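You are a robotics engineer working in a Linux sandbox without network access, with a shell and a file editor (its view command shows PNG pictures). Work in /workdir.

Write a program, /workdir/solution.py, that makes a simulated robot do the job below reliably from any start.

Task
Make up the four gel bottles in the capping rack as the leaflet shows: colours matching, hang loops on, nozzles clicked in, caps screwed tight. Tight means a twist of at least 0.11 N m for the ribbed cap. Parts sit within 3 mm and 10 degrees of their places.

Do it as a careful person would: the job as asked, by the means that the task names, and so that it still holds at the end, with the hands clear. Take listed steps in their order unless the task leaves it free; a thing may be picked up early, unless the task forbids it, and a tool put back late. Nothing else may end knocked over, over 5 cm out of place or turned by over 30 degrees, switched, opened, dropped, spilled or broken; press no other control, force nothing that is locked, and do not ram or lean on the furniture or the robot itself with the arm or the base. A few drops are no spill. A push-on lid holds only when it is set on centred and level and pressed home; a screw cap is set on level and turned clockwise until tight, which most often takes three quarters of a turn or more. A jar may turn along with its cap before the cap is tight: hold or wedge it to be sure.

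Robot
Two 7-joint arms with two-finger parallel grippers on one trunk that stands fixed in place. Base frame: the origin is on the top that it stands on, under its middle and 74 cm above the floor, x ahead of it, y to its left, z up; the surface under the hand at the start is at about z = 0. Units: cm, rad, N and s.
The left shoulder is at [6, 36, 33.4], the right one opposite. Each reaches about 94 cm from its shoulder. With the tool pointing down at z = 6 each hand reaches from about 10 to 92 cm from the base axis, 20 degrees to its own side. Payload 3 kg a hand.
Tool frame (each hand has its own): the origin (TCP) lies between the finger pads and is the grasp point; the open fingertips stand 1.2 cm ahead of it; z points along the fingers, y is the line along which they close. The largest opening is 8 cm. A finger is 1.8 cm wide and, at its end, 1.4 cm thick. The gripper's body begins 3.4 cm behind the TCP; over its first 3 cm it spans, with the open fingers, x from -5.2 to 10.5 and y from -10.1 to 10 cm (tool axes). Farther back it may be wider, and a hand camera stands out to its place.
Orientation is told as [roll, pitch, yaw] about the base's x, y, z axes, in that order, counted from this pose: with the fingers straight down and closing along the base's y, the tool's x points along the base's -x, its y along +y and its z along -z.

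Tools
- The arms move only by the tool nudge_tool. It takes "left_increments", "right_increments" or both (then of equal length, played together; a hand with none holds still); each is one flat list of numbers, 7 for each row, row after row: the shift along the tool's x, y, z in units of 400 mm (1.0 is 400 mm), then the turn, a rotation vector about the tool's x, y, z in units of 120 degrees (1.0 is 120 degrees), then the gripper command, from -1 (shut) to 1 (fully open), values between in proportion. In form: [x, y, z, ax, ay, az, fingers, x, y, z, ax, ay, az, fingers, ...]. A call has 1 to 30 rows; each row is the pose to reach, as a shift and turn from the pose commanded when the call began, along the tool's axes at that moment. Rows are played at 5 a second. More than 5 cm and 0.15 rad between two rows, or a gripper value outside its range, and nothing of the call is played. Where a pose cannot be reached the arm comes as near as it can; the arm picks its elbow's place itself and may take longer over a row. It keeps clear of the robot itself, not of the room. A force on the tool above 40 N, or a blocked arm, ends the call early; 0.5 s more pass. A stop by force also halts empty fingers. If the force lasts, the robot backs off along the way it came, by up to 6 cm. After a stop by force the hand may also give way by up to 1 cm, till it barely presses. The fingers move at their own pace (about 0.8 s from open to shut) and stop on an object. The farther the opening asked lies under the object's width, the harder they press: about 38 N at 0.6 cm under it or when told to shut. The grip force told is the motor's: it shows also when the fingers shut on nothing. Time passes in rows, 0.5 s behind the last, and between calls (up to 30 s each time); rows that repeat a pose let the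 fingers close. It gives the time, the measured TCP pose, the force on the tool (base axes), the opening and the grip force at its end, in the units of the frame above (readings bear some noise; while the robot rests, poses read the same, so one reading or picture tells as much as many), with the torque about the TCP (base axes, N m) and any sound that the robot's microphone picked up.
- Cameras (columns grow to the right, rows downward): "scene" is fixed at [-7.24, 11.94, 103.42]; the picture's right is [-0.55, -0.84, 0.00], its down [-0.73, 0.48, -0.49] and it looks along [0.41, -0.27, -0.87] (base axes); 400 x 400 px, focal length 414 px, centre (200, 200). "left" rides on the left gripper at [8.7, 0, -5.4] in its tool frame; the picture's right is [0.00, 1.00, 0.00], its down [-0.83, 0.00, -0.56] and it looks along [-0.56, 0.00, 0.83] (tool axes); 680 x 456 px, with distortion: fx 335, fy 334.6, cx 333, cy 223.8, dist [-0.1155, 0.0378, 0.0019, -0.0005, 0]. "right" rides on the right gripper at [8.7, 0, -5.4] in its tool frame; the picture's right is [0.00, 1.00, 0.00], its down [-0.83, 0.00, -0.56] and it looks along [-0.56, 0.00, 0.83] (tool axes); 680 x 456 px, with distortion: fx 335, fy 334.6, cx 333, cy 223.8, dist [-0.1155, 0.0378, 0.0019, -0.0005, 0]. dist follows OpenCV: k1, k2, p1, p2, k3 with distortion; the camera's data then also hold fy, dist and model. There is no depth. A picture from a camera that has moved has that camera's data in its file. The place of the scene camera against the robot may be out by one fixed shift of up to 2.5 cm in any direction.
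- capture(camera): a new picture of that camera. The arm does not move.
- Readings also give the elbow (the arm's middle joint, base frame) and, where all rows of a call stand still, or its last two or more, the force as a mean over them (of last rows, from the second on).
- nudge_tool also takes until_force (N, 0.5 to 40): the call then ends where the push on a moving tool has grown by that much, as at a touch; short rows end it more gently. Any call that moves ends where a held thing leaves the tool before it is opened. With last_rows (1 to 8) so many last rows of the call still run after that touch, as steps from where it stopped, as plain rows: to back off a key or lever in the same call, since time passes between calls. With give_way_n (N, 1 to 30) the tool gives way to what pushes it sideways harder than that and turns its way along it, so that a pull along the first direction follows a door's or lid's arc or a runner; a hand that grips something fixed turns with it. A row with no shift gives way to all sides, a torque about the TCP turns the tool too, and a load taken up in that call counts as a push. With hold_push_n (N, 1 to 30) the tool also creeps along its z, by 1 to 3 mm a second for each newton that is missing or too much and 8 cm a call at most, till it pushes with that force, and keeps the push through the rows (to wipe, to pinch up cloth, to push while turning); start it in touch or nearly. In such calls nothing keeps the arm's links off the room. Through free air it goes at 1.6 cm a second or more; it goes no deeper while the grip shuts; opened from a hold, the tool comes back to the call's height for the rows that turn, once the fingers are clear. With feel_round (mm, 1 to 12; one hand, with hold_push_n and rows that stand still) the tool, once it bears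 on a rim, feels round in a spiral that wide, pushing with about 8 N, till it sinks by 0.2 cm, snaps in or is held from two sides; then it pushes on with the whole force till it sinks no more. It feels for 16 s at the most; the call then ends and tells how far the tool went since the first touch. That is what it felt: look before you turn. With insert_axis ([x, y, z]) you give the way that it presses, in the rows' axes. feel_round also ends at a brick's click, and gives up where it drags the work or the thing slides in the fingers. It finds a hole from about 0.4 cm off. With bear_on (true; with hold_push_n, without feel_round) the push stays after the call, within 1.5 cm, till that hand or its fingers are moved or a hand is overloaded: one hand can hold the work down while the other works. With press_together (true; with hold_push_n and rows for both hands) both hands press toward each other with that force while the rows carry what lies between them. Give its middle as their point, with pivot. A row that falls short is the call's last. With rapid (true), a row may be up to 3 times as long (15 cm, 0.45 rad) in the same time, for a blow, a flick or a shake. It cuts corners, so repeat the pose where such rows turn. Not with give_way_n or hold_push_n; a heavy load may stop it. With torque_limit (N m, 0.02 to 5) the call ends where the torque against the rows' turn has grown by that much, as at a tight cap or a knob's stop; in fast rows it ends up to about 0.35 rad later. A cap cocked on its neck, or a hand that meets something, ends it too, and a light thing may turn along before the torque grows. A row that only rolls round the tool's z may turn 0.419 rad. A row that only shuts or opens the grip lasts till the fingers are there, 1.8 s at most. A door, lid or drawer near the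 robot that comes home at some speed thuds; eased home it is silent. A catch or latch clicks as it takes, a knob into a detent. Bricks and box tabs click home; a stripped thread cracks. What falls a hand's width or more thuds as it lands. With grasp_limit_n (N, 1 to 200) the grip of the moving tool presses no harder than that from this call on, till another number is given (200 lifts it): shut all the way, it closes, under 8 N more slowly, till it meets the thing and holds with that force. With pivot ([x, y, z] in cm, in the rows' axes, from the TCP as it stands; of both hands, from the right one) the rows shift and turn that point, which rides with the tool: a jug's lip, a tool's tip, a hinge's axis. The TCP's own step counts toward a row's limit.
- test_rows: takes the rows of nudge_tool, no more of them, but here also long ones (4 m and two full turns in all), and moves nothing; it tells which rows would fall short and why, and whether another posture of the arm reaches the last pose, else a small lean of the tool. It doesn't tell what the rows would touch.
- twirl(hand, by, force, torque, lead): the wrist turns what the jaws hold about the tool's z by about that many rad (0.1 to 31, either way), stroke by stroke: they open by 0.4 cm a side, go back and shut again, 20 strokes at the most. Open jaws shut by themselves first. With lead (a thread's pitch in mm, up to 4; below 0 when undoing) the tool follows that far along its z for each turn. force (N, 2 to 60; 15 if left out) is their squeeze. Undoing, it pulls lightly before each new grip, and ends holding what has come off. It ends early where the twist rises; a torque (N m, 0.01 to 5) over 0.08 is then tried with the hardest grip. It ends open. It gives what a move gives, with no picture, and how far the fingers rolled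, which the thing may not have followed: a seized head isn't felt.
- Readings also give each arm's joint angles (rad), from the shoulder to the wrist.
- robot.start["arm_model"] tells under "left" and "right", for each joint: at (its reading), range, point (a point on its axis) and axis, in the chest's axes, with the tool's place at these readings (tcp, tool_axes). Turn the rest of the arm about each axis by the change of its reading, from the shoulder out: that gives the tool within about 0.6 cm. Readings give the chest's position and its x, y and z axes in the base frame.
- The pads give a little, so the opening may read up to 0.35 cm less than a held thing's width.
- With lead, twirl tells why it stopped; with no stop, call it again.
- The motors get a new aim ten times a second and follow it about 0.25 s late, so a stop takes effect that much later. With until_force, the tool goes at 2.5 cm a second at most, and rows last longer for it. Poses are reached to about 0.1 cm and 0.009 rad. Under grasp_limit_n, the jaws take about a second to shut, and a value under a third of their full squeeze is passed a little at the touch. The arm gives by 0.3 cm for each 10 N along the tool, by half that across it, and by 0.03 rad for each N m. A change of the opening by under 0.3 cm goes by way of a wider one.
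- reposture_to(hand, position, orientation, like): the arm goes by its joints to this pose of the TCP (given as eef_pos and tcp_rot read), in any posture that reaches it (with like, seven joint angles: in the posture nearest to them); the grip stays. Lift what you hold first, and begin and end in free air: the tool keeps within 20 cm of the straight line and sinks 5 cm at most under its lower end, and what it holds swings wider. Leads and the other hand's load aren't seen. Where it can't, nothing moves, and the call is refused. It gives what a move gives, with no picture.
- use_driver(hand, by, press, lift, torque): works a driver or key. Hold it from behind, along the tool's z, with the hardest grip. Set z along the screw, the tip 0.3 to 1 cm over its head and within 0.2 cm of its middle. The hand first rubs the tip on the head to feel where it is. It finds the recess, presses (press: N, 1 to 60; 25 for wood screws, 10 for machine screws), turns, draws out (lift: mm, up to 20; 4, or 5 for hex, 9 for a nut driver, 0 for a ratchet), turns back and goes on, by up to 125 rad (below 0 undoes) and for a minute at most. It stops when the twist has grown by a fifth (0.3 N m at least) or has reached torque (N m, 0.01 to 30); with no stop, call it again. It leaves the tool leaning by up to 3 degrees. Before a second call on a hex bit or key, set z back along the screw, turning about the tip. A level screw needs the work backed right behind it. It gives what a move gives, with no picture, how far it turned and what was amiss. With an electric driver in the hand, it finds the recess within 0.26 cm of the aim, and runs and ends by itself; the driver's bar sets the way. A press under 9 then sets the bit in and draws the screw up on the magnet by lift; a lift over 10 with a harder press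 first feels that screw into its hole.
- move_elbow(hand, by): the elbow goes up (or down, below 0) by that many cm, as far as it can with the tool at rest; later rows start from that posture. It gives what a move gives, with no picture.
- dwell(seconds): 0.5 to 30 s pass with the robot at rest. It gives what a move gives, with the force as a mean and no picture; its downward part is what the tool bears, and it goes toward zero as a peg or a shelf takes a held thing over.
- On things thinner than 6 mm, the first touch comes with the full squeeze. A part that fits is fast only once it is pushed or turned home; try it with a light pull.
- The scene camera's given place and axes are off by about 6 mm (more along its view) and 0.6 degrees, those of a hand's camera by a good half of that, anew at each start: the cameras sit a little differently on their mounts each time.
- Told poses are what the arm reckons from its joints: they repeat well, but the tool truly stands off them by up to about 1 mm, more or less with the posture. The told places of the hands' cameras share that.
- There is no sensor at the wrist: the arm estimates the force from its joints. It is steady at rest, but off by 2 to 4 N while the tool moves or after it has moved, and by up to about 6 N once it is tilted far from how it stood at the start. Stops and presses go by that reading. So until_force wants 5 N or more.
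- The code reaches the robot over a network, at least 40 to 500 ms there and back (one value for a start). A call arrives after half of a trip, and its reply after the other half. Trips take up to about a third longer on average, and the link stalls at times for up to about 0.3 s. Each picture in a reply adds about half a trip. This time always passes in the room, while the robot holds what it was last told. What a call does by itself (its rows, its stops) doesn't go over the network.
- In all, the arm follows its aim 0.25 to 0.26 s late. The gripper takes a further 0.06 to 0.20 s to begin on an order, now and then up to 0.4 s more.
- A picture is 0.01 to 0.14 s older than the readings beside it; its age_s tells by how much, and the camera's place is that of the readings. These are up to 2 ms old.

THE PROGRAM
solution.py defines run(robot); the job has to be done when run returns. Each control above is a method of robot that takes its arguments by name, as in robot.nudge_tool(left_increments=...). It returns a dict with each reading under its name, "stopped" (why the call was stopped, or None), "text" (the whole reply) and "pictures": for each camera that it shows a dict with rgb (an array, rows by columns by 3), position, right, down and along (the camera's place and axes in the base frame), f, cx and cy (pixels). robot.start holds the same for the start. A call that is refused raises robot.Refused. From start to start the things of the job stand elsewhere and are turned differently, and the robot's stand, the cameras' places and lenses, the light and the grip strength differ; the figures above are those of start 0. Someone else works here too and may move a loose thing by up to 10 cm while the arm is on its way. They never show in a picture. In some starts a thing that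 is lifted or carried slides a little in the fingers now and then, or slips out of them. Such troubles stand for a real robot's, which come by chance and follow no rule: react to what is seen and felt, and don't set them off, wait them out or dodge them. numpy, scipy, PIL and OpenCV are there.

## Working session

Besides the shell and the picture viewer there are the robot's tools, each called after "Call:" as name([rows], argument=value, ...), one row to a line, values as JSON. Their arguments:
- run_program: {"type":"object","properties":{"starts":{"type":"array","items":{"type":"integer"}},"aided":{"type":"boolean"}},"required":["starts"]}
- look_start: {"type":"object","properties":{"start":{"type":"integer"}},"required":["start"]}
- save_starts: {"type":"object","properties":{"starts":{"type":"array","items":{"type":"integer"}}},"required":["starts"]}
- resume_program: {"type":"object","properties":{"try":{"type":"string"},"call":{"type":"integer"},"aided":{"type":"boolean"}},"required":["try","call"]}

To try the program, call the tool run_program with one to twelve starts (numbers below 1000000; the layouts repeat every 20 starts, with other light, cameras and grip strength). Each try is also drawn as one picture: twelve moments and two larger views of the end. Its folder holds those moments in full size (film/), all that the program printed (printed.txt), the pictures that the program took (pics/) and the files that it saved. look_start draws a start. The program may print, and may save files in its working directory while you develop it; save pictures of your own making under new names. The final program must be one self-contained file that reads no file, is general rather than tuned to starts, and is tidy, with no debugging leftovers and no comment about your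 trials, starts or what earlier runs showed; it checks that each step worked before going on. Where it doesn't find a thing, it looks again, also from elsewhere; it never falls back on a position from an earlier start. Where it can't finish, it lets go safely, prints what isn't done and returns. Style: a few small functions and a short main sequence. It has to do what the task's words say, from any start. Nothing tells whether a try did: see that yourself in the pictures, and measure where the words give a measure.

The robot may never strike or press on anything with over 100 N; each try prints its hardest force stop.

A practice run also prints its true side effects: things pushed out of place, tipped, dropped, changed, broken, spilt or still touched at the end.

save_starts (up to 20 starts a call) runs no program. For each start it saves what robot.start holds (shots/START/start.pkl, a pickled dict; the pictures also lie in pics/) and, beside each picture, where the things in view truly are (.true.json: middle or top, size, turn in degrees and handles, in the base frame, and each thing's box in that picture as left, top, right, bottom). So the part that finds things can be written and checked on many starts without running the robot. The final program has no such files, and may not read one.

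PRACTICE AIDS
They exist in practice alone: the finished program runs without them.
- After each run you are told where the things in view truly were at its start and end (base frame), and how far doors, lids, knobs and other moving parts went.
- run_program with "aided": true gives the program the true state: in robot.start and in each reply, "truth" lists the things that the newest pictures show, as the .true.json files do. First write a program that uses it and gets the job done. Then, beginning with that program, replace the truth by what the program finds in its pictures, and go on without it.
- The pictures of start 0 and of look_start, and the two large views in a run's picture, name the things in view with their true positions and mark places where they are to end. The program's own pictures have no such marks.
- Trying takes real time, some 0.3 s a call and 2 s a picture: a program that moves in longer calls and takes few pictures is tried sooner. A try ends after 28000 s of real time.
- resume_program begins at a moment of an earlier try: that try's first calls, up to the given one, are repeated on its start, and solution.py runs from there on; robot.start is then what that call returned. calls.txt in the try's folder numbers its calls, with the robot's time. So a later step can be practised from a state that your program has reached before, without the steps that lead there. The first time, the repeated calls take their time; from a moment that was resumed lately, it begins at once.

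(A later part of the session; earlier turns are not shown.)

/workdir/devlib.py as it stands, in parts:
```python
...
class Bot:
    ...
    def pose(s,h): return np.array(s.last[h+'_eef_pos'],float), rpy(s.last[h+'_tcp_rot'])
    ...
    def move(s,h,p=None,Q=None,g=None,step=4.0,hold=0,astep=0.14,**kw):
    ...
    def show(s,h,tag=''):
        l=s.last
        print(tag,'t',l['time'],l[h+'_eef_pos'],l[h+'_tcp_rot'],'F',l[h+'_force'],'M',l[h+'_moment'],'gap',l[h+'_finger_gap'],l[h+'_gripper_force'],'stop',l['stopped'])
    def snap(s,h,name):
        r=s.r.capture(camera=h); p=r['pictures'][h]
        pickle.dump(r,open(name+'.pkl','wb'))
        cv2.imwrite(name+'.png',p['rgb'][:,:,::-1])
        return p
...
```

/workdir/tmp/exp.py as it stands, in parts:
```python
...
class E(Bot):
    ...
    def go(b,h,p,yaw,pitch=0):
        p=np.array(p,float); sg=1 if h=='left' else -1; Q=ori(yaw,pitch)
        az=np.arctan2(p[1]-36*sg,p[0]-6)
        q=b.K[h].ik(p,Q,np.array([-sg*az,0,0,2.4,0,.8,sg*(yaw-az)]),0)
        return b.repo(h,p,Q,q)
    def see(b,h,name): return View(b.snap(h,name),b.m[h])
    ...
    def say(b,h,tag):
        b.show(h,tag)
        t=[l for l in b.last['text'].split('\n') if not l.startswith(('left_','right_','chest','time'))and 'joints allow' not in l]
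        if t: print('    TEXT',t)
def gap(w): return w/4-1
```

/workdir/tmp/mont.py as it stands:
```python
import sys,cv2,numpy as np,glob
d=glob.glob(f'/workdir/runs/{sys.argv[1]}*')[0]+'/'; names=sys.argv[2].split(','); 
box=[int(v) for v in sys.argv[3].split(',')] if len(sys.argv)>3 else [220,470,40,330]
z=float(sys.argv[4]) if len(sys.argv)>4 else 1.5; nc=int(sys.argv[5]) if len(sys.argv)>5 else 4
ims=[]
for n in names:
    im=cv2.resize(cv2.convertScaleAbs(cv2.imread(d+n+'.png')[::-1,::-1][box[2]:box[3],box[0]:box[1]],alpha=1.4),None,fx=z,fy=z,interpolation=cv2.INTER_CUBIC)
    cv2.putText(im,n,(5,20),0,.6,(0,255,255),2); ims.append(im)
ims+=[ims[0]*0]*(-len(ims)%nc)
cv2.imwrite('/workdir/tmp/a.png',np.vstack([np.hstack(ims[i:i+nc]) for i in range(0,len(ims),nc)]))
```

Call:
resume_program(try="008_start0", call=43, aided=true)

```text
start 0: the program ran to its end; ended at 94 s after 45 calls; force stops 0; side effects: fill yellow cap is still touched; picture: runs/009_start0/film.png
truly, at the start (base frame, cm): open mint bottle middle [40.9, 8.4, 4.0], turned -59.0 degrees; hang loop middle [30.7, -34.1, 1.6], turned 0.0 degrees; open lemon bottle middle [20.0, 22.3, 4.0], turned 7.0 degrees; hang loop middle [37.2, -34.1, 1.6], turned 0.0 degrees; open rose bottle middle [36.4, 30.1, 4.0], turned 171.0 degrees; hang loop middle [36.2, -27.1, 1.6], turned 0.0 degrees; open lavender bottle middle [38.3, 25.1, 4.0], turned 96.0 degrees; hang loop middle [29.7, -27.1, 1.6], turned 0.0 degrees; dropper nozzle middle [40.8, -12.0, 1.6], turned -146.0 degrees; ribbed cap middle [21.3, -29.1, 2.1], turned 98.0 degrees; dropper nozzle middle [46.1, 19.4, 1.6], turned -102.0 degrees; ribbed cap middle [44.8, 1.2, 2.1], turned -178.0 degrees; dropper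 nozzle middle [19.2, -17.3, 1.6], turned -85.0 degrees; ribbed cap middle [26.9, -40.0, 2.1], turned 45.0 degrees; dropper nozzle middle [45.8, 4.8, 1.6], turned 60.0 degrees; ribbed cap middle [47.2, -3.2, 2.1], turned 69.0 degrees
truly, at the end (base frame, cm): open mint bottle middle [40.9, 8.4, 4.0], turned -59.0 degrees; hang loop middle [30.7, -34.1, 1.6], turned 0.0 degrees; open lemon bottle middle [30.4, -3.3, 4.8], turned 90.0 degrees; hang loop middle [31.2, -3.3, 6.8], turned -1.0 degrees; open rose bottle middle [36.4, 30.1, 4.0], turned 171.0 degrees; open lavender bottle middle [38.3, 25.1, 4.0], turned 96.0 degrees; ribbed cap middle [21.3, -29.1, 2.1], turned 98.0 degrees; dropper nozzle middle [30.4, -3.3, 8.6], turned -132.0 degrees; ribbed cap middle [30.4, -3.3, 9.0], turned -116.0 degrees; dropper nozzle middle [19.2, -17.3, 1.6], turned -85.0 degrees; ribbed cap middle [26.9, -40.0, 2.1], turned 45.0 degrees; dropper nozzle middle [45.8, 4.8, 1.6], turned 60.0 degrees; ribbed cap middle [47.2, -3.2, 2.1], turned 69.0 degrees; capping rack middle [30.4, -6.6, 1.9], turned -90.0 degrees; black work mat middle [35.9, -6.6, 1.0], turned -90.0 degrees; bottling leaflet middle [64.3, -14.1, 13.3], turned -90.0 degrees
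.27, 9.88] [-0.002, -0.002, 0.003] F [1.9, -0.5, 2.0] M [0.04, 0.32, 0.05] gap 1.36 24.1 stop stopped in row 8 (right hand): the force on the tool changed by as much as was asked; the commanded pose now lies on the row's line, as far along as the tool got
    TEXT ["stopped in row 8 (right hand): the force on the tool changed by as much as was asked; the commanded pose now lies on the row's line, as far along as the tool got"]
push t 65.1 [30.46, -3.26, 9.83] [-0.002, -0.004, 0.003] F [1.1, 0.0, 1.9] M [0.0, 0.31, 0.12] gap 1.36 24.2 stop None
[30.45 -3.27  9.73]
push t 66.5 [30.48, -3.25, 9.8] [-0.002, -0.004, 0.003] F [-0.1, -0.2, 5.9] M [-0.06, 0.16, 0.1] gap 1.36 23.8 stop None
[30.45 -3.27  9.58]
push t 67.9 [30.44, -3.25, 9.76] [0.0, -0.004, 0.003] F [0.9, -0.9, 7.0] M [0.05, 0.29, 0.14] gap 1.36 24.2 stop None
[30.45 -3.27  9.43]
push t 69.3 [30.44, -3.24, 9.56] [0.0, -0.004, 0.003] F [0.0, -0.1, 6.4] M [0.06, 0.24, 0.18] gap 1.36 23.9 stop None
[30.45 -3.27  9.28]
push t 70.7 [30.44, -3.22, 9.44] [-0.002, -0.002, 0.003] F [-0.5, -3.4, 7.6] M [0.24, 0.21, 0.19] gap 1.36 24.1 stop None
    TEXT ['heard: snap']
[30.45 -3.27  9.13]
relax t 72.8 [30.43, -3.29, 9.91] [-0.002, -0.002, 0.003] F [0.2, -2.6, -2.5] M [0.31, 0.12, 0.01] gap 1.36 23.5 stop None
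open t 74.2 [30.43, -3.29, 9.9] [-0.002, -0.002, 0.003] F [0.7, -2.3, -2.7] M [0.32, 0.12, -0.06] gap 2.55 0.1 stop None
[44.78730808  1.17600583] 0.30493138985555024
   fine [-0.03 -0.03  0.01] [ 0.002 -0.004  0.005]
   fine [ 0.01 -0.    0.05] [-0.007  0.002 -0.005]
grip t 83.8 [44.78, 1.18, 3.04] [-0.003, -0.005, 2.065] F [-0.8, -0.9, 2.8] M [0.14, 0.06, 0.15] gap 2.3 30.1 stop None
lift t 85.1 [44.71, 1.16, 16.09] [-0.003, -0.003, 2.065] F [2.1, -0.7, 0.4] M [0.11, 0.29, -0.06] gap 2.3 30.6 stop None
   fine [0.02 0.06 0.  ] [ 0.002 -0.004  0.001]
   fine [-0.06 -0.03 -0.01] [-0.006  0.002  0.001]
   fine [0.04 0.04 0.01] [0.009 0.004 0.001]
above t 89.8 [30.39, -3.36, 12.29] [0.009, 0.004, 3.141] F [1.6, -0.5, 1.0] M [0.1, 0.31, 0.1] gap 2.3 30.1 stop None
down t 93.3 [30.43, -3.28, 9.92] [0.007, 0.004, 3.141] F [1.1, -1.2, 3.1] M [0.11, 0.2, 0.13] gap 2.3 30.1 stop stopped in row 14 (right hand): the force on the tool changed by as much as was asked; the commanded pose now lies on the row's line, as far along as the tool got
    TEXT ["stopped in row 14 (right hand): the force on the tool changed by as much as was asked; the commanded pose now lies on the row's line, as far along as the tool got"]
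```

```bash
cd /workdir; head -12 runs/009_start0/printed.txt | cut -c1-170; tail -2 runs/009_start0/calls.txt; python3 tmp/mont.py 009 n1,n2,n3,n4,n5,n6,n7,c1,c2,c3,c4,c5 255,435,40,260 2
```

```text
[46.14164239 19.39048053] 0.12676225623889775
   fine [-0.03 -0.07 -0.06] [-0.003  0.001  0.002]
   fine [0.07 0.06 0.  ] [-0.003  0.001  0.002]
grip t 54.5 [46.09, 19.36, 2.51] [-0.002, 0.005, 0.522] F [0.0, -2.8, 0.8] M [0.16, 0.19, 0.11] gap 1.36 24.5 stop None
lift t 55.9 [46.1, 19.31, 15.08] [-0.002, 0.005, 0.522] F [1.9, 0.9, -0.6] M [-0.2, 0.32, 0.13] gap 1.36 23.7 stop None
   fine [-0.01 -0.05 -0.02] [ 0.002  0.004 -0.003]
   fine [0.04 0.07 0.02] [-0.004 -0.005  0.005]
   fine [-0.03 -0.05  0.04] [ 0.002  0.002 -0.003]
above t 61.2 [30.46, -3.27, 10.66] [-0.002, -0.002, 0.003] F [-2.3, -0.9, -0.2] M [0.15, -0.19, 0.17] gap 1.36 23.9 stop None
down t 63.5 [30.45, -3.27, 9.88] [-0.002, -0.002, 0.003] F [1.9, -0.5, 2.0] M [0.04, 0.32, 0.05] gap 1.36 24.1 stop stopped in row 8 (right hand): the force on the tool c
    TEXT ["stopped in row 8 (right hand): the force on the tool changed by as much as was asked; the commanded pose now lies on the row's line, as far along as the tool g
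push t 65.1 [30.46, -3.26, 9.83] [-0.002, -0.004, 0.003] F [1.1, 0.0, 1.9] M [0.0, 0.31, 0.12] gap 1.36 24.2 stop None
87 93.3 s nudge_tool
88 93.4 s capture
```

View /workdir/tmp/a.png

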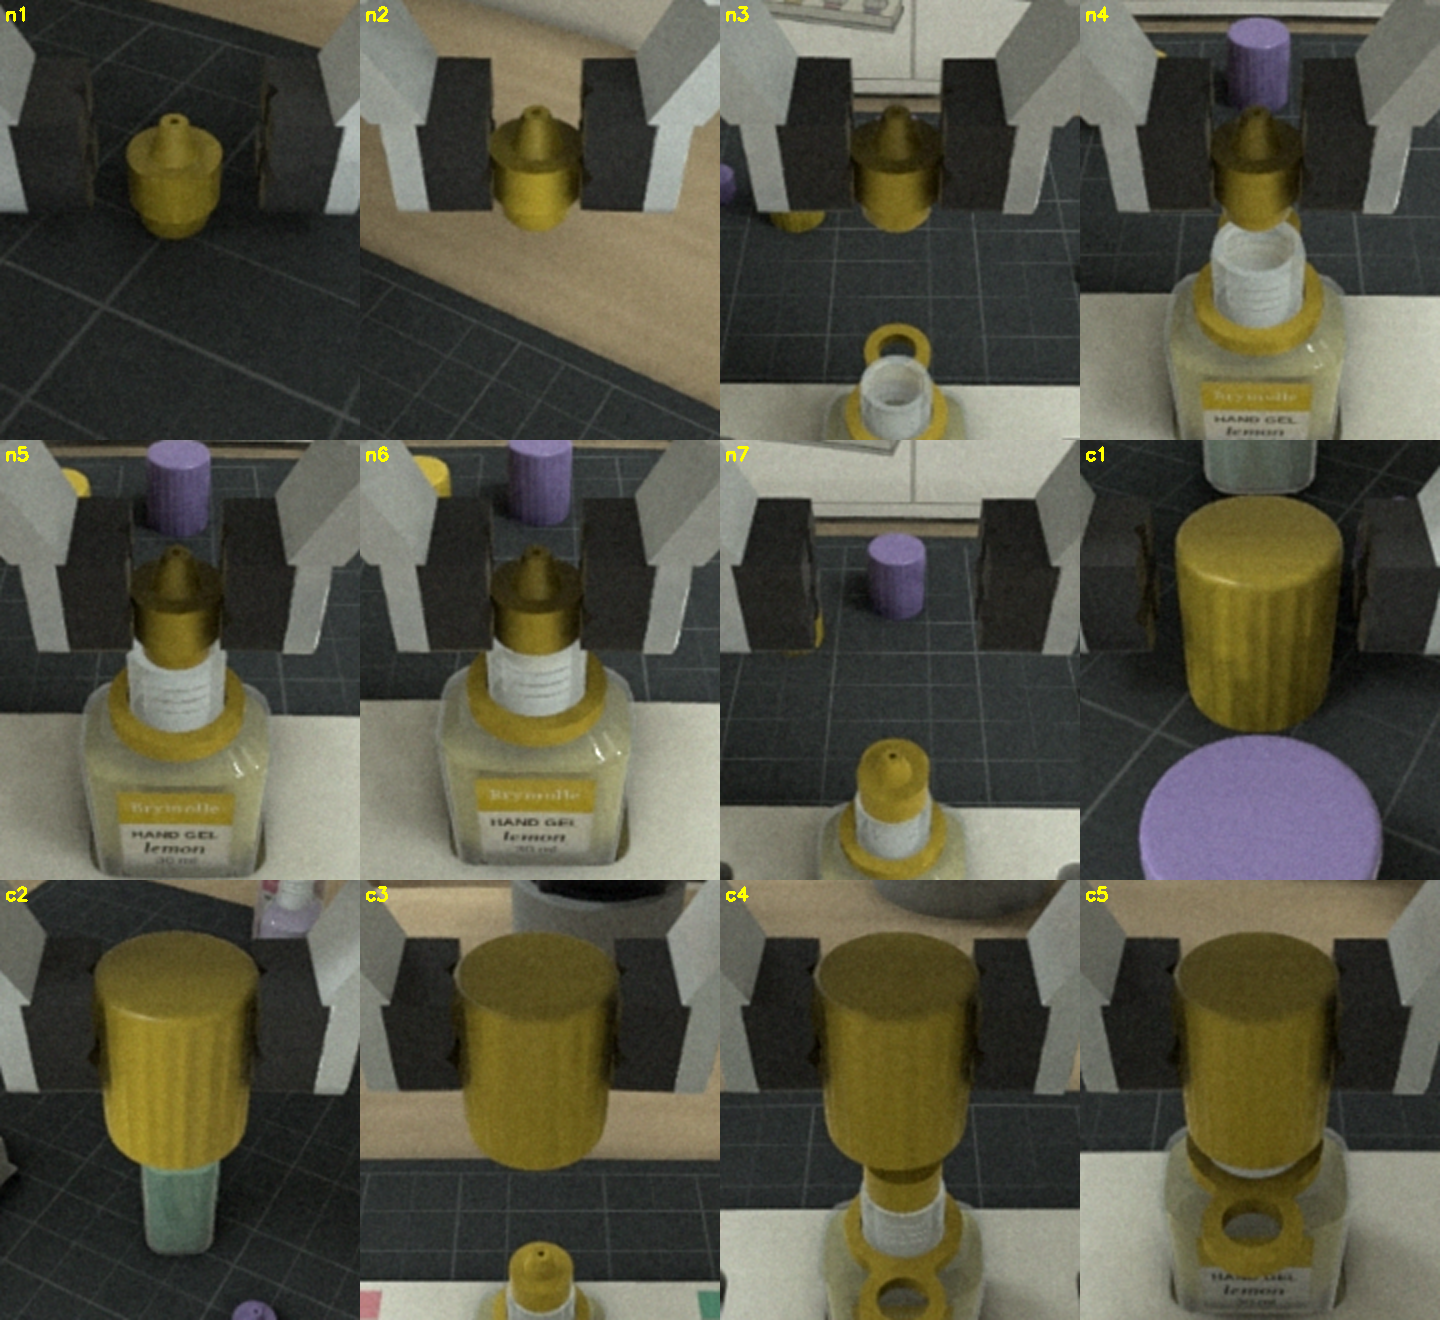

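```bash
cd /workdir; cat > solution.py <<'EOF'
import sys; sys.path.insert(0,'/workdir/tmp')
from exp import *
def tr(b):
    print('     ',[(t['name'][:10],t['centre'],t['yaw']) for t in b.last.get('truth',[]) if abs(t['centre'][1]+3.3)<1 and abs(t['centre'][0]-30.5)<2])
def run(robot):
    b=E(robot); h='right'
    for i in range(3):
        b.last=robot.twirl(hand=h,by=12,force=20,torque=0.16,lead=2.5); b.say(h,'twirl'); print([k for k in b.last if not k.startswith(('left_','right_'))])
        b.js(h)
        b.last=robot.capture(camera=h); tr(b)
        b.snap(h,f't{i}')
    b.cmd[h]=b.pose(h); b.g[h]=gap(3.3)
    b.move(h,b.cmd[h][0]+[0,0,5]); b.see(h,'t4')
EOF
```

```text
(no output)
```

Call:
resume_program(try="009_start0", call=88, aided=true)

```text
start 0: the program crashed; ended at 163 s after 9 calls; force stops 0; side effects: none; picture: runs/010_start0/film.png
truly, at the start (base frame, cm): open mint bottle middle [40.9, 8.4, 4.0], turned -59.0 degrees; hang loop middle [30.7, -34.1, 1.6], turned 0.0 degrees; open lemon bottle middle [20.0, 22.3, 4.0], turned 7.0 degrees; hang loop middle [37.2, -34.1, 1.6], turned 0.0 degrees; open rose bottle middle [36.4, 30.1, 4.0], turned 171.0 degrees; hang loop middle [36.2, -27.1, 1.6], turned 0.0 degrees; open lavender bottle middle [38.3, 25.1, 4.0], turned 96.0 degrees; hang loop middle [29.7, -27.1, 1.6], turned 0.0 degrees; dropper nozzle middle [40.8, -12.0, 1.6], turned -146.0 degrees; ribbed cap middle [21.3, -29.1, 2.1], turned 98.0 degrees; dropper nozzle middle [46.1, 19.4, 1.6], turned -102.0 degrees; ribbed cap middle [44.8, 1.2, 2.1], turned -178.0 degrees; dropper nozzle middle [19.2, -17.3, 1.6], turned -85.0 degrees; ribbed cap middle [26.9, -40.0, 2.1], turned 45.0 degrees;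 dropper nozzle middle [45.8, 4.8, 1.6], turned 60.0 degrees; ribbed cap middle [47.2, -3.2, 2.1], turned 69.0 degrees
truly, at the end (base frame, cm): open mint bottle middle [40.9, 8.4, 4.0], turned -59.0 degrees; hang loop middle [30.7, -34.1, 1.6], turned 0.0 degrees; open lemon bottle middle [30.4, -3.3, 4.8], turned 85.0 degrees; hang loop middle [31.1, -3.3, 6.8], turned -5.0 degrees; open rose bottle middle [36.4, 30.1, 4.0], turned 171.0 degrees; open lavender bottle middle [38.3, 25.1, 4.0], turned 96.0 degrees; dropper nozzle middle [40.8, -12.0, 1.6], turned -146.0 degrees; ribbed cap middle [21.3, -29.1, 2.1], turned 98.0 degrees; dropper nozzle middle [30.4, -3.3, 8.6], turned -136.0 degrees; ribbed cap middle [30.4, -3.3, 8.4], turned -129.0 degrees; dropper nozzle middle [19.2, -17.3, 1.6], turned -85.0 degrees; ribbed cap middle [26.9, -40.0, 2.1], turned 45.0 degrees; dropper nozzle middle [45.8, 4.8, 1.6], turned 60.0 degrees; ribbed cap middle [47.2, -3.2, 2.1], turned 69.0 degrees; capping rack middle [30.4, -6.6, 1.9], turned -90.0 degrees; black work mat middle [35.9, -6.6, 1.0], turned -90.0 degrees
008', 'strokes: 5']
['stopped', 'text', 'time', 'chest position', 'chest axes', 'fingers rolled', 'strokes', 'truth', 'pictures']
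 t 134.9 [30.42, -3.27, 9.38] [-0.014, 0.004, 0.563] q [0.757, 0.12, 0.159, 2.691, -0.093, 0.34, 0.44] elb [13.7, -26.9, 63.8] None
      [('open lemon', [30.4, -3.3, 4.8], 85.0), ('hang loop', [31.1, -3.3, 6.8], -5.0), ('dropper no', [30.4, -3.3, 8.6], -136.0), ('ribbed cap', [30.4, -3.3, 8.5], -82.0)]
twirl t 149.8 [30.37, -3.25, 9.32] [-0.01, 0.005, 0.666] F [0.8, -0.6, -0.6] M [0.05, 0.18, 0.07] gap 3.68 0.0 stop the twist at the wrist rose to the torque asked for
    TEXT ['fingers rolled: 0.838', 'strokes: 2', 'stopped: the twist at the wrist rose to the torque asked for']
['stopped', 'text', 'time', 'chest position', 'chest axes', 'fingers rolled', 'strokes', 'truth', 'pictures']
 t 149.8 [30.37, -3.25, 9.32] [-0.01, 0.005, 0.666] q [0.721, 0.124, 0.195, 2.691, -0.098, 0.339, 0.34] elb [13.91, -26.9, 63.79] the twist at the wrist rose to the torque asked for
      [('open lemon', [30.4, -3.3, 4.8], 87.0), ('hang loop', [31.2, -3.3, 6.8], -4.0), ('dropper no', [30.4, -3.3, 8.6], -135.0), ('ribbed cap', [30.4, -3.3, 8.4], -127.0)]
twirl t 162.7 [30.37, -3.26, 9.31] [-0.005, 0.007, 0.38] F [1.1, -0.8, 0.7] M [0.16, 0.13, 0.01] gap 3.73 0.1 stop the twist at the wrist rose to the torque asked for
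    TEXT ['fingers rolled: 0.157', 'strokes: 2', 'stopped: the twist at the wrist rose to the torque asked for']
['stopped', 'text', 'time', 'chest position', 'chest axes', 'fingers rolled', 'strokes', 'truth', 'pictures']
 t 162.7 [30.37, -3.26, 9.31] [-0.005, 0.007, 0.38] q [0.745, 0.124, 0.173, 2.691, -0.07, 0.339, 0.602] elb [13.81, -26.88, 63.81] the twist at the wrist rose to the torque asked for
      [('open lemon', [30.4, -3.3, 4.8], 85.0), ('hang loop', [31.1, -3.3, 6.8], -5.0), ('dropper no', [30.4, -3.3, 8.6], -136.0), ('ribbed cap', [30.4, -3.3, 8.4], -129.0)]
Traceback (most recent call last):
  File "solution.py", line 12, in run
    b.cmd[h]=b.pose(h); b.g[h]=gap(3.3)
             ~~~~~~^^^
  File "/workdir/devlib.py", line 10, in pose
    def pose(s,h): return np.array(s.last[h+'_eef_pos'],float), rpy(s.last[h+'_tcp_rot'])
                                   ~~~~~~^^^^^^^^^^^^^^
KeyError: 'right_eef_pos'
```

```bash
cd /workdir; head -3 runs/010_start0/printed.txt | cut -c1-200; cat > solution.py <<'EOF'
import sys; sys.path.insert(0,'/workdir/tmp')
from exp import *
def tr(r):
    print('     ',[(t['name'][:6],t['centre'][2],t['yaw']) for t in r.get('truth',[]) if abs(t['centre'][1]+3.3)<1 and abs(t['centre'][0]-30.5)<2])
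def run(robot):
    robot.start.update(robot.dwell(seconds=.5)); b=E(robot); h='right'
    t=time.time()
    b.last=robot.twirl(hand=h,by=11.8,force=20,torque=0.16,lead=3); b.say(h,'twirl'); print(time.time()-t)
    tr(robot.capture(camera=h))
    b.cmd[h]=b.pose(h); b.g[h]=gap(3.3); p=b.cmd[h][0]
    b.move(h,p,ori(1.5)); b.say(h,'open')
    b.move(h,g=-1,hold=2,grasp_limit_n=200); b.say(h,'grip')
    y=1.5
    for i in range(34):
        y-=.06
        b.move(h,p-[0,0,(1.5-y)*.3/6.28],ori(y),hold=2); l=b.last
        print(round(y,2),l[h+'_tcp_rot'][2],l[h+'_moment'][2],l[h+'_force'][2],l['stopped'],[x for x in l['text'].split('\n') if 'heard' in x],end='')
        tr(robot.capture(camera=h)) if i%2 else print()
EOF
```

```text
twirl t 134.9 [30.42, -3.27, 9.38] [-0.014, 0.004, 0.563] F [-0.2, 0.6, -0.6] M [-0.08, 0.04, 0.18] gap 3.75 0.0 stop None
    TEXT ['fingers rolled: 12.008', 'strokes: 5']
['stopped', 'text', 'time', 'chest position', 'chest axes', 'fingers rolled', 'strokes', 'truth', 'pictures']
```

Call:
resume_program(try="009_start0", call=88, aided=true)

```text
start 0: the program ran to its end; ended at 183 s after 56 calls; force stops 0; side effects: fill yellow cap is still touched; picture: runs/011_start0/film.png
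truly, at the start (base frame, cm): open mint bottle middle [40.9, 8.4, 4.0], turned -59.0 degrees; hang loop middle [30.7, -34.1, 1.6], turned 0.0 degrees; open lemon bottle middle [20.0, 22.3, 4.0], turned 7.0 degrees; hang loop middle [37.2, -34.1, 1.6], turned 0.0 degrees; open rose bottle middle [36.4, 30.1, 4.0], turned 171.0 degrees; hang loop middle [36.2, -27.1, 1.6], turned 0.0 degrees; open lavender bottle middle [38.3, 25.1, 4.0], turned 96.0 degrees; hang loop middle [29.7, -27.1, 1.6], turned 0.0 degrees; dropper nozzle middle [40.8, -12.0, 1.6], turned -146.0 degrees; ribbed cap middle [21.3, -29.1, 2.1], turned 98.0 degrees; dropper nozzle middle [46.1, 19.4, 1.6], turned -102.0 degrees; ribbed cap middle [44.8, 1.2, 2.1], turned -178.0 degrees; dropper nozzle middle [19.2, -17.3, 1.6], turned -85.0 degrees; ribbed cap middle [26.9, -40.0, 2.1], turned 45.0 degrees; dropper nozzle middle [45.8, 4.8, 1.6], turned 60.0 degrees; ribbed cap middle [47.2, -3.2, 2.1], turned 69.0 degrees
truly, at the end (base frame, cm): open mint bottle middle [40.9, 8.4, 4.0], turned -59.0 degrees; hang loop middle [30.7, -34.1, 1.6], turned 0.0 degrees; open lemon bottle middle [30.4, -3.3, 4.9], turned 83.0 degrees; hang loop middle [31.1, -3.4, 6.9], turned -10.0 degrees; open rose bottle middle [36.4, 30.1, 4.0], turned 171.0 degrees; hang loop middle [36.2, -27.1, 1.6], turned 0.0 degrees; open lavender bottle middle [38.3, 25.1, 4.0], turned 96.0 degrees; hang loop middle [29.7, -27.1, 1.6], turned 0.0 degrees; dropper nozzle middle [40.8, -12.0, 1.6], turned -146.0 degrees; ribbed cap middle [21.3, -29.1, 2.1], turned 98.0 degrees; ribbed cap middle [30.4, -3.3, 8.5], turned -139.0 degrees; dropper nozzle middle [19.2, -17.3, 1.6], turned -85.0 degrees; ribbed cap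 middle [26.9, -40.0, 2.1], turned 45.0 degrees; dropper nozzle middle [45.8, 4.8, 1.6], turned 60.0 degrees; ribbed cap middle [47.2, -3.2, 2.1], turned 69.0 degrees; capping rack middle [30.4, -6.6, 1.9], turned -90.0 degrees
] [0.005, -0.004, 1.501] F [0.9, 0.1, -0.3] M [0.08, 0.2, 0.02] gap 3.33 0.0 stop None
grip t 139.0 [30.43, -3.28, 9.41] [0.005, -0.004, 1.499] F [1.0, 0.1, 0.3] M [0.11, 0.19, 0.0] gap 2.32 38.3 stop None
1.44 1.44 0.04 -0.6 None []
1.38 1.382 0.07 0.8 None []      [('open l', 4.9, 84.0), ('hang l', 6.9, -6.0), ('ribbed', 8.5, -79.0)]
1.32 1.321 0.06 -1.4 None []
1.26 1.26 0.08 -1.6 None []      [('open l', 4.9, 84.0), ('hang l', 6.9, -6.0), ('ribbed', 8.6, -86.0)]
1.2 1.199 0.08 0.7 None []
1.14 1.138 0.11 -0.8 None []      [('open l', 4.9, 84.0), ('hang l', 6.9, -6.0), ('ribbed', 8.6, -93.0)]
1.08 1.082 -0.01 -0.3 None []
1.02 1.021 0.1 -0.4 None []      [('open l', 4.9, 84.0), ('hang l', 6.9, -6.0), ('ribbed', 8.5, -100.0)]
0.96 0.962 0.13 -0.4 None []
0.9 0.901 0.08 -0.6 None []      [('open l', 4.9, 84.0), ('hang l', 6.9, -6.0), ('ribbed', 8.6, -106.0)]
0.84 0.839 0.04 -1.7 None []
0.78 0.783 0.1 -1.7 None []      [('open l', 4.9, 84.0), ('hang l', 6.9, -6.0), ('ribbed', 8.6, -113.0)]
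0.72 0.719 0.03 -0.5 None []
0.66 0.662 0.16 1.6 None []      [('open l', 4.9, 84.0), ('hang l', 6.9, -6.0), ('ribbed', 8.5, -120.0)]
0.6 0.606 0.1 0.0 None []
0.54 0.547 0.21 -0.9 None []      [('open l', 4.9, 84.0), ('hang l', 6.9, -7.0), ('ribbed', 8.5, -127.0)]
0.48 0.487 0.17 -0.8 None []
0.42 0.428 0.1 0.5 None []      [('open l', 4.9, 83.0), ('hang l', 6.9, -8.0), ('ribbed', 8.5, -129.0)]
0.36 0.361 0.15 -1.2 None []
0.3 0.302 0.11 0.0 None []      [('open l', 4.9, 83.0), ('hang l', 6.9, -8.0), ('ribbed', 8.6, -130.0)]
0.24 0.248 0.14 -0.2 None []
0.18 0.187 0.46 0.3 None []      [('open l', 4.9, 83.0), ('hang l', 6.9, -9.0), ('ribbed', 8.6, -134.0)]
0.12 0.129 0.49 0.0 None []
0.06 0.073 0.33 -1.0 None []      [('open l', 4.9, 82.0), ('hang l', 6.9, -10.0), ('ribbed', 8.6, -138.0)]
-0.0 0.007 0.46 1.0 None []
-0.06 -0.047 0.42 -0.3 None []      [('open l', 4.9, 82.0), ('hang l', 6.9, -10.0), ('ribbed', 8.6, -139.0)]
-0.12 -0.108 0.41 0.4 None []
-0.18 -0.171 0.34 0.0 None []      [('open l', 4.9, 83.0), ('hang l', 6.9, -10.0), ('ribbed', 8.5, -139.0)]
-0.24 -0.234 0.32 -0.6 None []
-0.3 -0.296 0.29 -0.2 None []      [('open l', 4.9, 83.0), ('hang l', 6.9, -10.0), ('ribbed', 8.5, -139.0)]
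-0.36 -0.356 0.24 -0.1 None []
-0.42 -0.412 0.25 -0.5 None []      [('open l', 4.9, 83.0), ('hang l', 6.9, -9.0), ('ribbed', 8.5, -139.0)]
-0.48 -0.473 0.29 -0.6 None []
-0.54 -0.531 0.35 -0.7 None []      [('open l', 4.9, 83.0), ('hang l', 6.9, -10.0), ('ribbed', 8.5, -139.0)]
```

```bash
cd /workdir; awk '{printf "%s:%s:%s ", $1,$2,substr($4,1,3)}' runs/009_start0/calls.txt; cat > solution.py <<'EOF'
import sys; sys.path.insert(0,'/workdir/tmp')
from exp import *
def probe(b,h,P,top,depth,offs,name,F=7):
    Q=b.cmd[h][1]
    for dx,dy in offs:
        b.move(h,[P[0]+dx,P[1]+dy,top],Q)
        e0=b.pose(h)[0][:2]-P
        b.move(h,[P[0]+dx,P[1]+dy,top-depth],Q,step=.2,until_force=F)
        p=b.pose(h)[0]; print(name,(dx,dy),e0.round(2),'->',(p[:2]-P).round(2),'z',p[2],b.last[h+'_force'],'STOP' if b.last['stopped'] else '',b.last[h+'_finger_gap'])
        b.move(h,[p[0],p[1],top],Q,step=.5)
    b.see(h,name)
def run(robot):
    robot.start.update(robot.dwell(seconds=.5)); b=E(robot); h='right'
    P=np.array([30.434,-6.621+3.3]); b.cmd[h]=(b.cmd[h][0],ori(np.pi/2))
    O=[(0,0),(.1,0),(-.1,0),(0,.1),(0,-.1),(.16,0),(-.16,0),(0,.16),(0,-.16),(.24,0),(-.24,0),(0,.24),(0,-.24)]
    probe(b,h,P,8.4,1.4,O,'bottle')
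    b.move(h,[*P,8.4]); b.move(h,[*P,5.5],step=.3,until_force=7); b.say(h,'down')
    b.move(h,g=gap(4),hold=2); b.move(h,[*P,14])
    b.go(h,[36.4,-34.1,14],0); b.move(h,[36.42,-34.11,2.45],ori(0),g=gap(3.4))
    b.move(h,g=-1,hold=1,grasp_limit_n=25); b.say(h,'grip')
    b.move(h,[36.42,-34.11,14]); b.go(h,[*P,14],0); b.see(h,'loop0')
    probe(b,h,P,9.7,1.2,O[:9],'loop1')
    probe(b,h,P,9.7,1.2,O[9:],'loop2')
EOF
```

```text
1:2.2:rep 2:5.3:rep 3:5.4:cap 4:6.7:nud 5:6.8:cap 6:8.7:nud 7:9.9:nud 8:9.9:cap 9:13.3:rep 10:14.3:nud 11:15.1:nud 12:15.9:nud 13:16.7:nud 14:16.8:cap 15:19.4:nud 16:19.5:cap 17:21.0:nud 18:22.0:nud 19:22.0:cap 20:25.0:rep 21:25.1:cap 22:27.3:rep 23:27.4:cap 24:29.1:nud 25:29.9:nud 26:30.7:nud 27:31.5:nud 28:31.6:cap 29:33.4:nud 30:34.6:nud 31:34.7:cap 32:37.0:rep 33:37.1:cap 34:38.2:nud 35:39.0:nud 36:39.7:nud 37:40.7:nud 38:40.8:cap 39:43.0:nud 40:43.1:cap 41:44.7:nud 42:45.7:nud 43:45.8:cap 44:46.9:nud 45:49.3:rep 46:50.3:nud 47:50.4:cap 48:51.5:nud 49:52.2:nud 50:52.3:cap 51:54.5:nud 52:55.9:nud 53:56.0:cap 54:58.5:rep 55:58.6:cap 56:59.7:nud 57:60.5:nud 58:61.2:nud 59:61.3:cap 60:63.5:nud 61:63.6:cap 62:65.1:nud 63:66.5:nud 64:67.9:nud 65:69.3:nud 66:70.7:nud 67:70.8:cap 68:72.8:nud 69:74.2:nud 70:75.2:nud 71:75.3:cap 72:79.2:rep 73:79.9:nud 74:80.0:cap 75:81.1:nud 76:81.9:nud 77:82.0:cap 78:83.8:nud 79:85.1:nud 80:85.2:cap 81:87.3:rep 82:87.4:cap 83:88.2:nud 84:89.0:nud 85:89.8:nud 86:89.9:cap 87:93.3:nud 88:93.4:cap 
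```

Call:
resume_program(try="008_start0", call=9, aided=true)

```text
start 0: the program ran to its end; ended at 128 s after 92 calls; force stops 0; side effects: fill yellow loop is still touched; picture: runs/012_start0/film.png
truly, at the start (base frame, cm): open mint bottle middle [40.9, 8.4, 4.0], turned -59.0 degrees; hang loop middle [30.7, -34.1, 1.6], turned 0.0 degrees; open lemon bottle middle [20.0, 22.3, 4.0], turned 7.0 degrees; hang loop middle [37.2, -34.1, 1.6], turned 0.0 degrees; open rose bottle middle [36.4, 30.1, 4.0], turned 171.0 degrees; hang loop middle [36.2, -27.1, 1.6], turned 0.0 degrees; open lavender bottle middle [38.3, 25.1, 4.0], turned 96.0 degrees; hang loop middle [29.7, -27.1, 1.6], turned 0.0 degrees; dropper nozzle middle [40.8, -12.0, 1.6], turned -146.0 degrees; ribbed cap middle [21.3, -29.1, 2.1], turned 98.0 degrees; dropper nozzle middle [46.1, 19.4, 1.6], turned -102.0 degrees; ribbed cap middle [44.8, 1.2, 2.1], turned -178.0 degrees; dropper nozzle middle [19.2, -17.3, 1.6], turned -85.0 degrees; ribbed cap middle [26.9, -40.0, 2.1], turned 45.0 degrees; dropper nozzle middle [45.8, 4.8, 1.6], turned 60.0 degrees; ribbed cap middle [47.2, -3.2, 2.1], turned 69.0 degrees
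truly, at the end (base frame, cm): open mint bottle middle [40.9, 8.4, 4.0], turned -59.0 degrees; hang loop middle [30.7, -34.1, 1.6], turned 0.0 degrees; open lemon bottle middle [30.4, -3.3, 4.8], turned 90.0 degrees; hang loop middle [31.2, -3.6, 9.1], turned 0.0 degrees; open rose bottle middle [36.4, 30.1, 4.0], turned 171.0 degrees; hang loop middle [36.2, -27.1, 1.6], turned 0.0 degrees; open lavender bottle middle [38.3, 25.1, 4.0], turned 96.0 degrees; dropper nozzle middle [40.8, -12.0, 1.6], turned -146.0 degrees; ribbed cap middle [21.3, -29.1, 2.1], turned 98.0 degrees; dropper nozzle middle [46.1, 19.4, 1.6], turned -102.0 degrees; ribbed cap middle [44.8, 1.2, 2.1], turned -178.0 degrees; dropper nozzle middle [19.2, -17.3, 1.6], turned -85.0 degrees; ribbed cap middle [26.9, -40.0, 2.1], turned 45.0 degrees; dropper nozzle middle [45.8, 4.8, 1.6], turned 60.0 degrees; ribbed cap middle [47.2, -3.2, 2.1], turned 69.0 degrees; capping rack middle [30.4, -6.6, 1.9], turned -90.0 degrees
1.7]  2.62
bottle (-0.1, 0) [-0.08  0.02] -> [-0.02  0.01] z 6.97 [1.4, 0.1, 0.9]  2.62
bottle (0, 0.1) [-0.07  0.13] -> [-0.04  0.13] z 7.71 [0.4, -0.6, 0.8] STOP 2.62
bottle (0, -0.1) [-0.01 -0.19] -> [-0.01 -0.09] z 7.08 [1.2, 2.5, 2.7]  2.62
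bottle (0.16, 0) [ 0.14 -0.12] -> [ 0.07 -0.08] z 7.02 [0.6, -1.4, -1.2]  2.62
bottle (-0.16, 0) [-0.03  0.04] -> [-0.03  0.04] z 6.96 [-0.1, 0.1, 0.6]  2.62
bottle (0, 0.16) [-0.07  0.12] -> [-0.04  0.14] z 7.78 [0.5, -0.7, -0.1] STOP 2.62
bottle (0, -0.16) [ 0.03 -0.15] -> [ 0.01 -0.11] z 6.97 [-0.2, -0.9, 1.8]  2.62
bottle (0.24, 0) [ 0.21 -0.03] -> [ 0.1  -0.02] z 7.71 [-0.5, -2.8, 0.4] STOP 2.62
bottle (-0.24, 0) [-0.11 -0.02] -> [-0.06 -0.01] z 7.04 [2.5, -1.8, 0.1]  2.62
bottle (0, 0.24) [-0.01  0.19] -> [-0.02  0.2 ] z 7.82 [-0.6, 0.5, 2.5] STOP 2.62
bottle (0, -0.24) [-0.   -0.22] -> [-0.03 -0.14] z 7.76 [0.8, 0.4, 0.1] STOP 2.62
down t 69.9 [30.5, -3.35, 6.18] [0.003, 0.005, 1.565] F [1.4, -2.3, 2.2] M [0.21, 0.17, 0.15] gap 2.62 18.2 stop stopped in row 10 (right hand): the force on the tool changed by as much as was asked; the commanded pose now lies on the row's line, as far along as the tool got
    TEXT ["stopped in row 10 (right hand): the force on the tool changed by as much as was asked; the commanded pose now lies on the row's line, as far along as the tool got"]
grip t 77.8 [36.38, -34.14, 2.42] [0.002, -0.003, -0.003] F [0.2, -2.0, 0.8] M [0.22, -0.01, 0.11] gap 2.35 22.0 stop None
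loop1 (0, 0) [0.01 0.01] -> [-0.   -0.02] z 8.5 [1.3, -1.2, 2.1]  2.35
loop1 (0.1, 0) [0.12 0.01] -> [ 0.1  -0.01] z 9.1 [0.0, -2.4, 1.4] STOP 2.35
loop1 (-0.1, 0) [-0.09  0.05] -> [-0.09  0.06] z 9.16 [1.9, -0.6, 0.8] STOP 2.35
loop1 (0, 0.1) [0.05 0.08] -> [0.05 0.07] z 9.1 [1.1, -1.0, 0.6] STOP 2.35
loop1 (0, -0.1) [-0.05 -0.08] -> [-0.06 -0.07] z 8.54 [0.5, -1.2, -0.2]  2.35
loop1 (0.16, 0) [ 0.11 -0.01] -> [0.15 0.  ] z 9.06 [0.4, 0.1, 1.6] STOP 2.35
loop1 (-0.16, 0) [-0.14 -0.07] -> [-0.1  -0.04] z 9.11 [2.5, -0.3, -0.6] STOP 2.35
loop1 (0, 0.16) [-0.02  0.14] -> [-0.    0.16] z 9.11 [0.3, 0.3, 1.0] STOP 2.35
loop1 (0, -0.16) [-0.08 -0.16] -> [-0.   -0.08] z 9.05 [0.1, -0.3, -0.9] STOP 2.35
loop2 (0.24, 0) [ 0.23 -0.1 ] -> [ 0.21 -0.08] z 9.0 [-0.2, -1.6, 0.5] STOP 2.35
loop2 (-0.24, 0) [-0.27  0.01] -> [-0.19  0.01] z 9.02 [-1.3, -1.0, -0.1] STOP 2.32
loop2 (0, 0.24) [-0.05  0.29] -> [-0.06  0.29] z 9.02 [1.3, 0.6, 1.1] STOP 2.32
loop2 (0, -0.24) [ 0.03 -0.28] -> [ 0.08 -0.29] z 8.99 [0.7, 0.5, 1.3] STOP 2.35
```

```bash
cd /workdir; cat > solution.py <<'EOF'
import sys; sys.path.insert(0,'/workdir/tmp')
from exp import *
def run(robot):
    robot.start.update(robot.dwell(seconds=.5)); b=E(robot); h='right'
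    P=np.array([30.434,-6.621+3.3]); rng=np.random.default_rng(0)
    def e(): return (10*(b.pose(h)[0]-b.cmd[h][0])).round(1)
    for i in range(6):
        o=rng.uniform(-.3,.3,2)
        b.go(h,[*(P+o),16],0); L=[e()]
        b.move(h,[*(P+o),12.5]); L.append(e())
        b.move(h,hold=5); L.append(e())
        b.move(h,[*(P+o),12],step=.1); L.append(e())
        b.move(h,[*(P+o),11.5],step=.1); L.append(e())
        b.move(h,[*(P+o),11],step=.25); L.append(e())
        b.move(h,[*(P+o+[0,.1]),11]); L.append(e())
        b.move(h,[*(P+o+[0,.1]),10.5],step=.1); L.append(e())
        print(*L)
    for o in ([.2,0],[0,.2],[-.15,-.15]):
        b.go(h,[*(P+o),12],0); b.move(h,[*(P+o),9.6])
        b.move(h,[*(P+o),8.5],step=.2,until_force=6); b.show(h,'jam')
        b.move(h,hold=3,hold_push_n=6,feel_round=4); b.say(h,'feel'); print([k for k in b.last if not k.startswith(('left_','right_'))])
        b.see(h,f'f{o[0]}')
        b.move(h,b.pose(h)[0]+[0,0,3],step=.5)
    b.see(h,'end')
EOF
```

```text
(no output)
```

Call:
resume_program(try="008_start0", call=33, aided=true)

```text
start 0: the program ran to its end; ended at 159 s after 68 calls; force stops 0; side effects: fill yellow loop is still touched; picture: runs/013_start0/film.png
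truly, at the start (base frame, cm): open mint bottle middle [40.9, 8.4, 4.0], turned -59.0 degrees; hang loop middle [30.7, -34.1, 1.6], turned 0.0 degrees; open lemon bottle middle [20.0, 22.3, 4.0], turned 7.0 degrees; hang loop middle [37.2, -34.1, 1.6], turned 0.0 degrees; open rose bottle middle [36.4, 30.1, 4.0], turned 171.0 degrees; hang loop middle [36.2, -27.1, 1.6], turned 0.0 degrees; open lavender bottle middle [38.3, 25.1, 4.0], turned 96.0 degrees; hang loop middle [29.7, -27.1, 1.6], turned 0.0 degrees; dropper nozzle middle [40.8, -12.0, 1.6], turned -146.0 degrees; ribbed cap middle [21.3, -29.1, 2.1], turned 98.0 degrees; dropper nozzle middle [46.1, 19.4, 1.6], turned -102.0 degrees; ribbed cap middle [44.8, 1.2, 2.1], turned -178.0 degrees; dropper nozzle middle [19.2, -17.3, 1.6], turned -85.0 degrees; ribbed cap middle [26.9, -40.0, 2.1], turned 45.0 degrees; dropper nozzle middle [45.8, 4.8, 1.6], turned 60.0 degrees; ribbed cap middle [47.2, -3.2, 2.1], turned 69.0 degrees
truly, at the end (base frame, cm): open mint bottle middle [40.9, 8.4, 4.0], turned -59.0 degrees; open lemon bottle middle [30.4, -3.3, 4.8], turned 89.0 degrees; hang loop middle [30.7, -2.8, 11.1], turned -1.0 degrees; open rose bottle middle [36.4, 30.1, 4.0], turned 171.0 degrees; hang loop middle [36.2, -27.1, 1.6], turned 0.0 degrees; open lavender bottle middle [38.3, 25.1, 4.0], turned 96.0 degrees; dropper nozzle middle [40.8, -12.0, 1.6], turned -146.0 degrees; ribbed cap middle [21.3, -29.1, 2.1], turned 98.0 degrees; dropper nozzle middle [46.1, 19.4, 1.6], turned -102.0 degrees; ribbed cap middle [44.8, 1.2, 2.1], turned -178.0 degrees; dropper nozzle middle [19.2, -17.3, 1.6], turned -85.0 degrees; ribbed cap middle [26.9, -40.0, 2.1], turned 45.0 degrees; dropper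 nozzle middle [45.8, 4.8, 1.6], turned 60.0 degrees; ribbed cap middle [47.2, -3.2, 2.1], turned 69.0 degrees; capping rack middle [30.4, -6.6, 1.9], turned -90.0 degrees; black work mat middle [35.9, -6.6, 1.0], turned -90.0 degrees
2  0. ] [-0.3  0.2  0.6]
[0.  0.1 0.5] [-0.3 -0.4 -0.1] [-0.3 -0.3  0.1] [-0.3 -0.3  0.4] [-0.1 -0.1  0.3] [-0.5 -0.4 -0.1] [ 0.2 -0.6  0. ] [ 0.2 -0.4 -0.2]
[-0.3 -0.3 -0.3] [-0.1  0.1 -0.2] [-0.1 -0.   0. ] [-0.1  0.1  0. ] [-0.1 -0.  -0.3] [-0.1  0.1 -0.4] [ 0.2 -0.2 -0.4] [ 0.2 -0.2  0.1]
[-0.5  0.3  0.4] [-0.2  0.2  0.4] [-0.4  0.1  0.2] [-0.2  0.1 -0.5] [-0.3  0.2  0.4] [-0.3  0.1  0.1] [-0. -0.  0.] [0.3 0.1 0.1]
jam t 103.3 [30.68, -3.3, 9.05] [-0.002, 0.004, 0.002] F [0.6, -0.4, 0.5] M [0.11, 0.13, 0.11] gap 2.35 15.6 stop stopped in row 5 (right hand): the force on the tool changed by as much as was asked; the commanded pose now lies on the row's line, as far along as the tool got
feel t 112.7 [30.5, -3.53, 8.53] [0.004, -0.003, 0.002] F [0.9, -0.6, 1.0] M [0.05, 0.12, 0.0] gap 2.35 15.8 stop stopped in row 4 (right hand): it sank and bears again, or is held from two sides; the commanded pose is now the measured one
    TEXT ['the right tool went since the first touch: [-0.18, -0.25, -0.51]', 'stopped in row 4 (right hand): it sank and bears again, or is held from two sides; the commanded pose is now the measured one']
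['stopped', 'text', 'time', "right joints allow a turn about the tool's z of", 'the right tool went since the first touch', 'chest position', 'chest axes', 'stopped in row 4 (right hand)', 'truth', 'pictures']
jam t 117.9 [30.47, -3.08, 9.13] [-0.004, 0.002, 0.001] F [1.5, -1.2, 0.1] M [0.14, 0.21, 0.12] gap 2.35 16.0 stop stopped in row 5 (right hand): the force on the tool changed by as much as was asked; the commanded pose now lies on the row's line, as far along as the tool got
feel t 135.1 [30.56, -3.44, 8.37] [-0.002, 0.0, 0.003] F [-0.3, 1.4, 6.2] M [-0.03, 0.07, 0.16] gap 2.32 15.7 stop None
    TEXT ['the right tool went since the first touch: [0.04, -0.35, -0.72]']
['stopped', 'text', 'time', "right joints allow a turn about the tool's z of", 'the right tool went since the first touch', 'chest position', 'chest axes', 'truth', 'pictures']
jam t 140.6 [30.31, -3.41, 8.69] [0.0, -0.002, 0.002] F [0.7, -2.8, 4.2] M [0.27, 0.13, 0.2] gap 2.32 15.8 stop None
feel t 157.3 [30.15, -2.72, 8.57] [0.0, -0.004, -0.007] F [-0.2, -2.4, 6.3] M [0.08, 0.18, 0.07] gap 2.32 15.6 stop None
    TEXT ['the right tool went since the first touch: [-0.17, 0.68, -0.11]']
['stopped', 'text', 'time', "right joints allow a turn about the tool's z of", 'the right tool went since the first touch', 'chest position', 'chest axes', 'truth', 'pictures']
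```

```bash
cd /workdir; head -6 runs/013_start0/printed.txt; python3 tmp/mont.py 013 f0.2,f0,f-0.15,end 255,435,40,260 2
```

```text
[-0.1  0.2 -0.1] [-0.5 -0.   0.1] [-0.6 -0.1  0.1] [-0.3 -0.2  0.3] [-0.3  0.1  0.3] [-0.4  0.3  0.3] [ 0.  -0.3  0.5] [ 0.   0.3 -0.1]
[0.3 0.  0. ] [ 0.4 -0.1  0.3] [ 0.3 -0.1  0.3] [ 0.4  0.1 -0.1] [ 0.3  0.  -0.1] [ 0.2 -0.1  0.1] [-0.2  0.6  0. ] [-0.2  0.3  0.5]
[ 0.1 -0.4 -0.3] [-0.  -0.3 -0.1] [-0.  -0.4 -0.1] [ 0.3 -0.3 -0.1] [ 0.2 -0.1 -0.1] [ 0.1 -0.4  0. ] [-0.5 -0.2  0. ] [-0.3  0.2  0.6]
[0.  0.1 0.5] [-0.3 -0.4 -0.1] [-0.3 -0.3  0.1] [-0.3 -0.3  0.4] [-0.1 -0.1  0.3] [-0.5 -0.4 -0.1] [ 0.2 -0.6  0. ] [ 0.2 -0.4 -0.2]
[-0.3 -0.3 -0.3] [-0.1  0.1 -0.2] [-0.1 -0.   0. ] [-0.1  0.1  0. ] [-0.1 -0.  -0.3] [-0.1  0.1 -0.4] [ 0.2 -0.2 -0.4] [ 0.2 -0.2  0.1]
[-0.5  0.3  0.4] [-0.2  0.2  0.4] [-0.4  0.1  0.2] [-0.2  0.1 -0.5] [-0.3  0.2  0.4] [-0.3  0.1  0.1] [-0. -0.  0.] [0.3 0.1 0.1]
```

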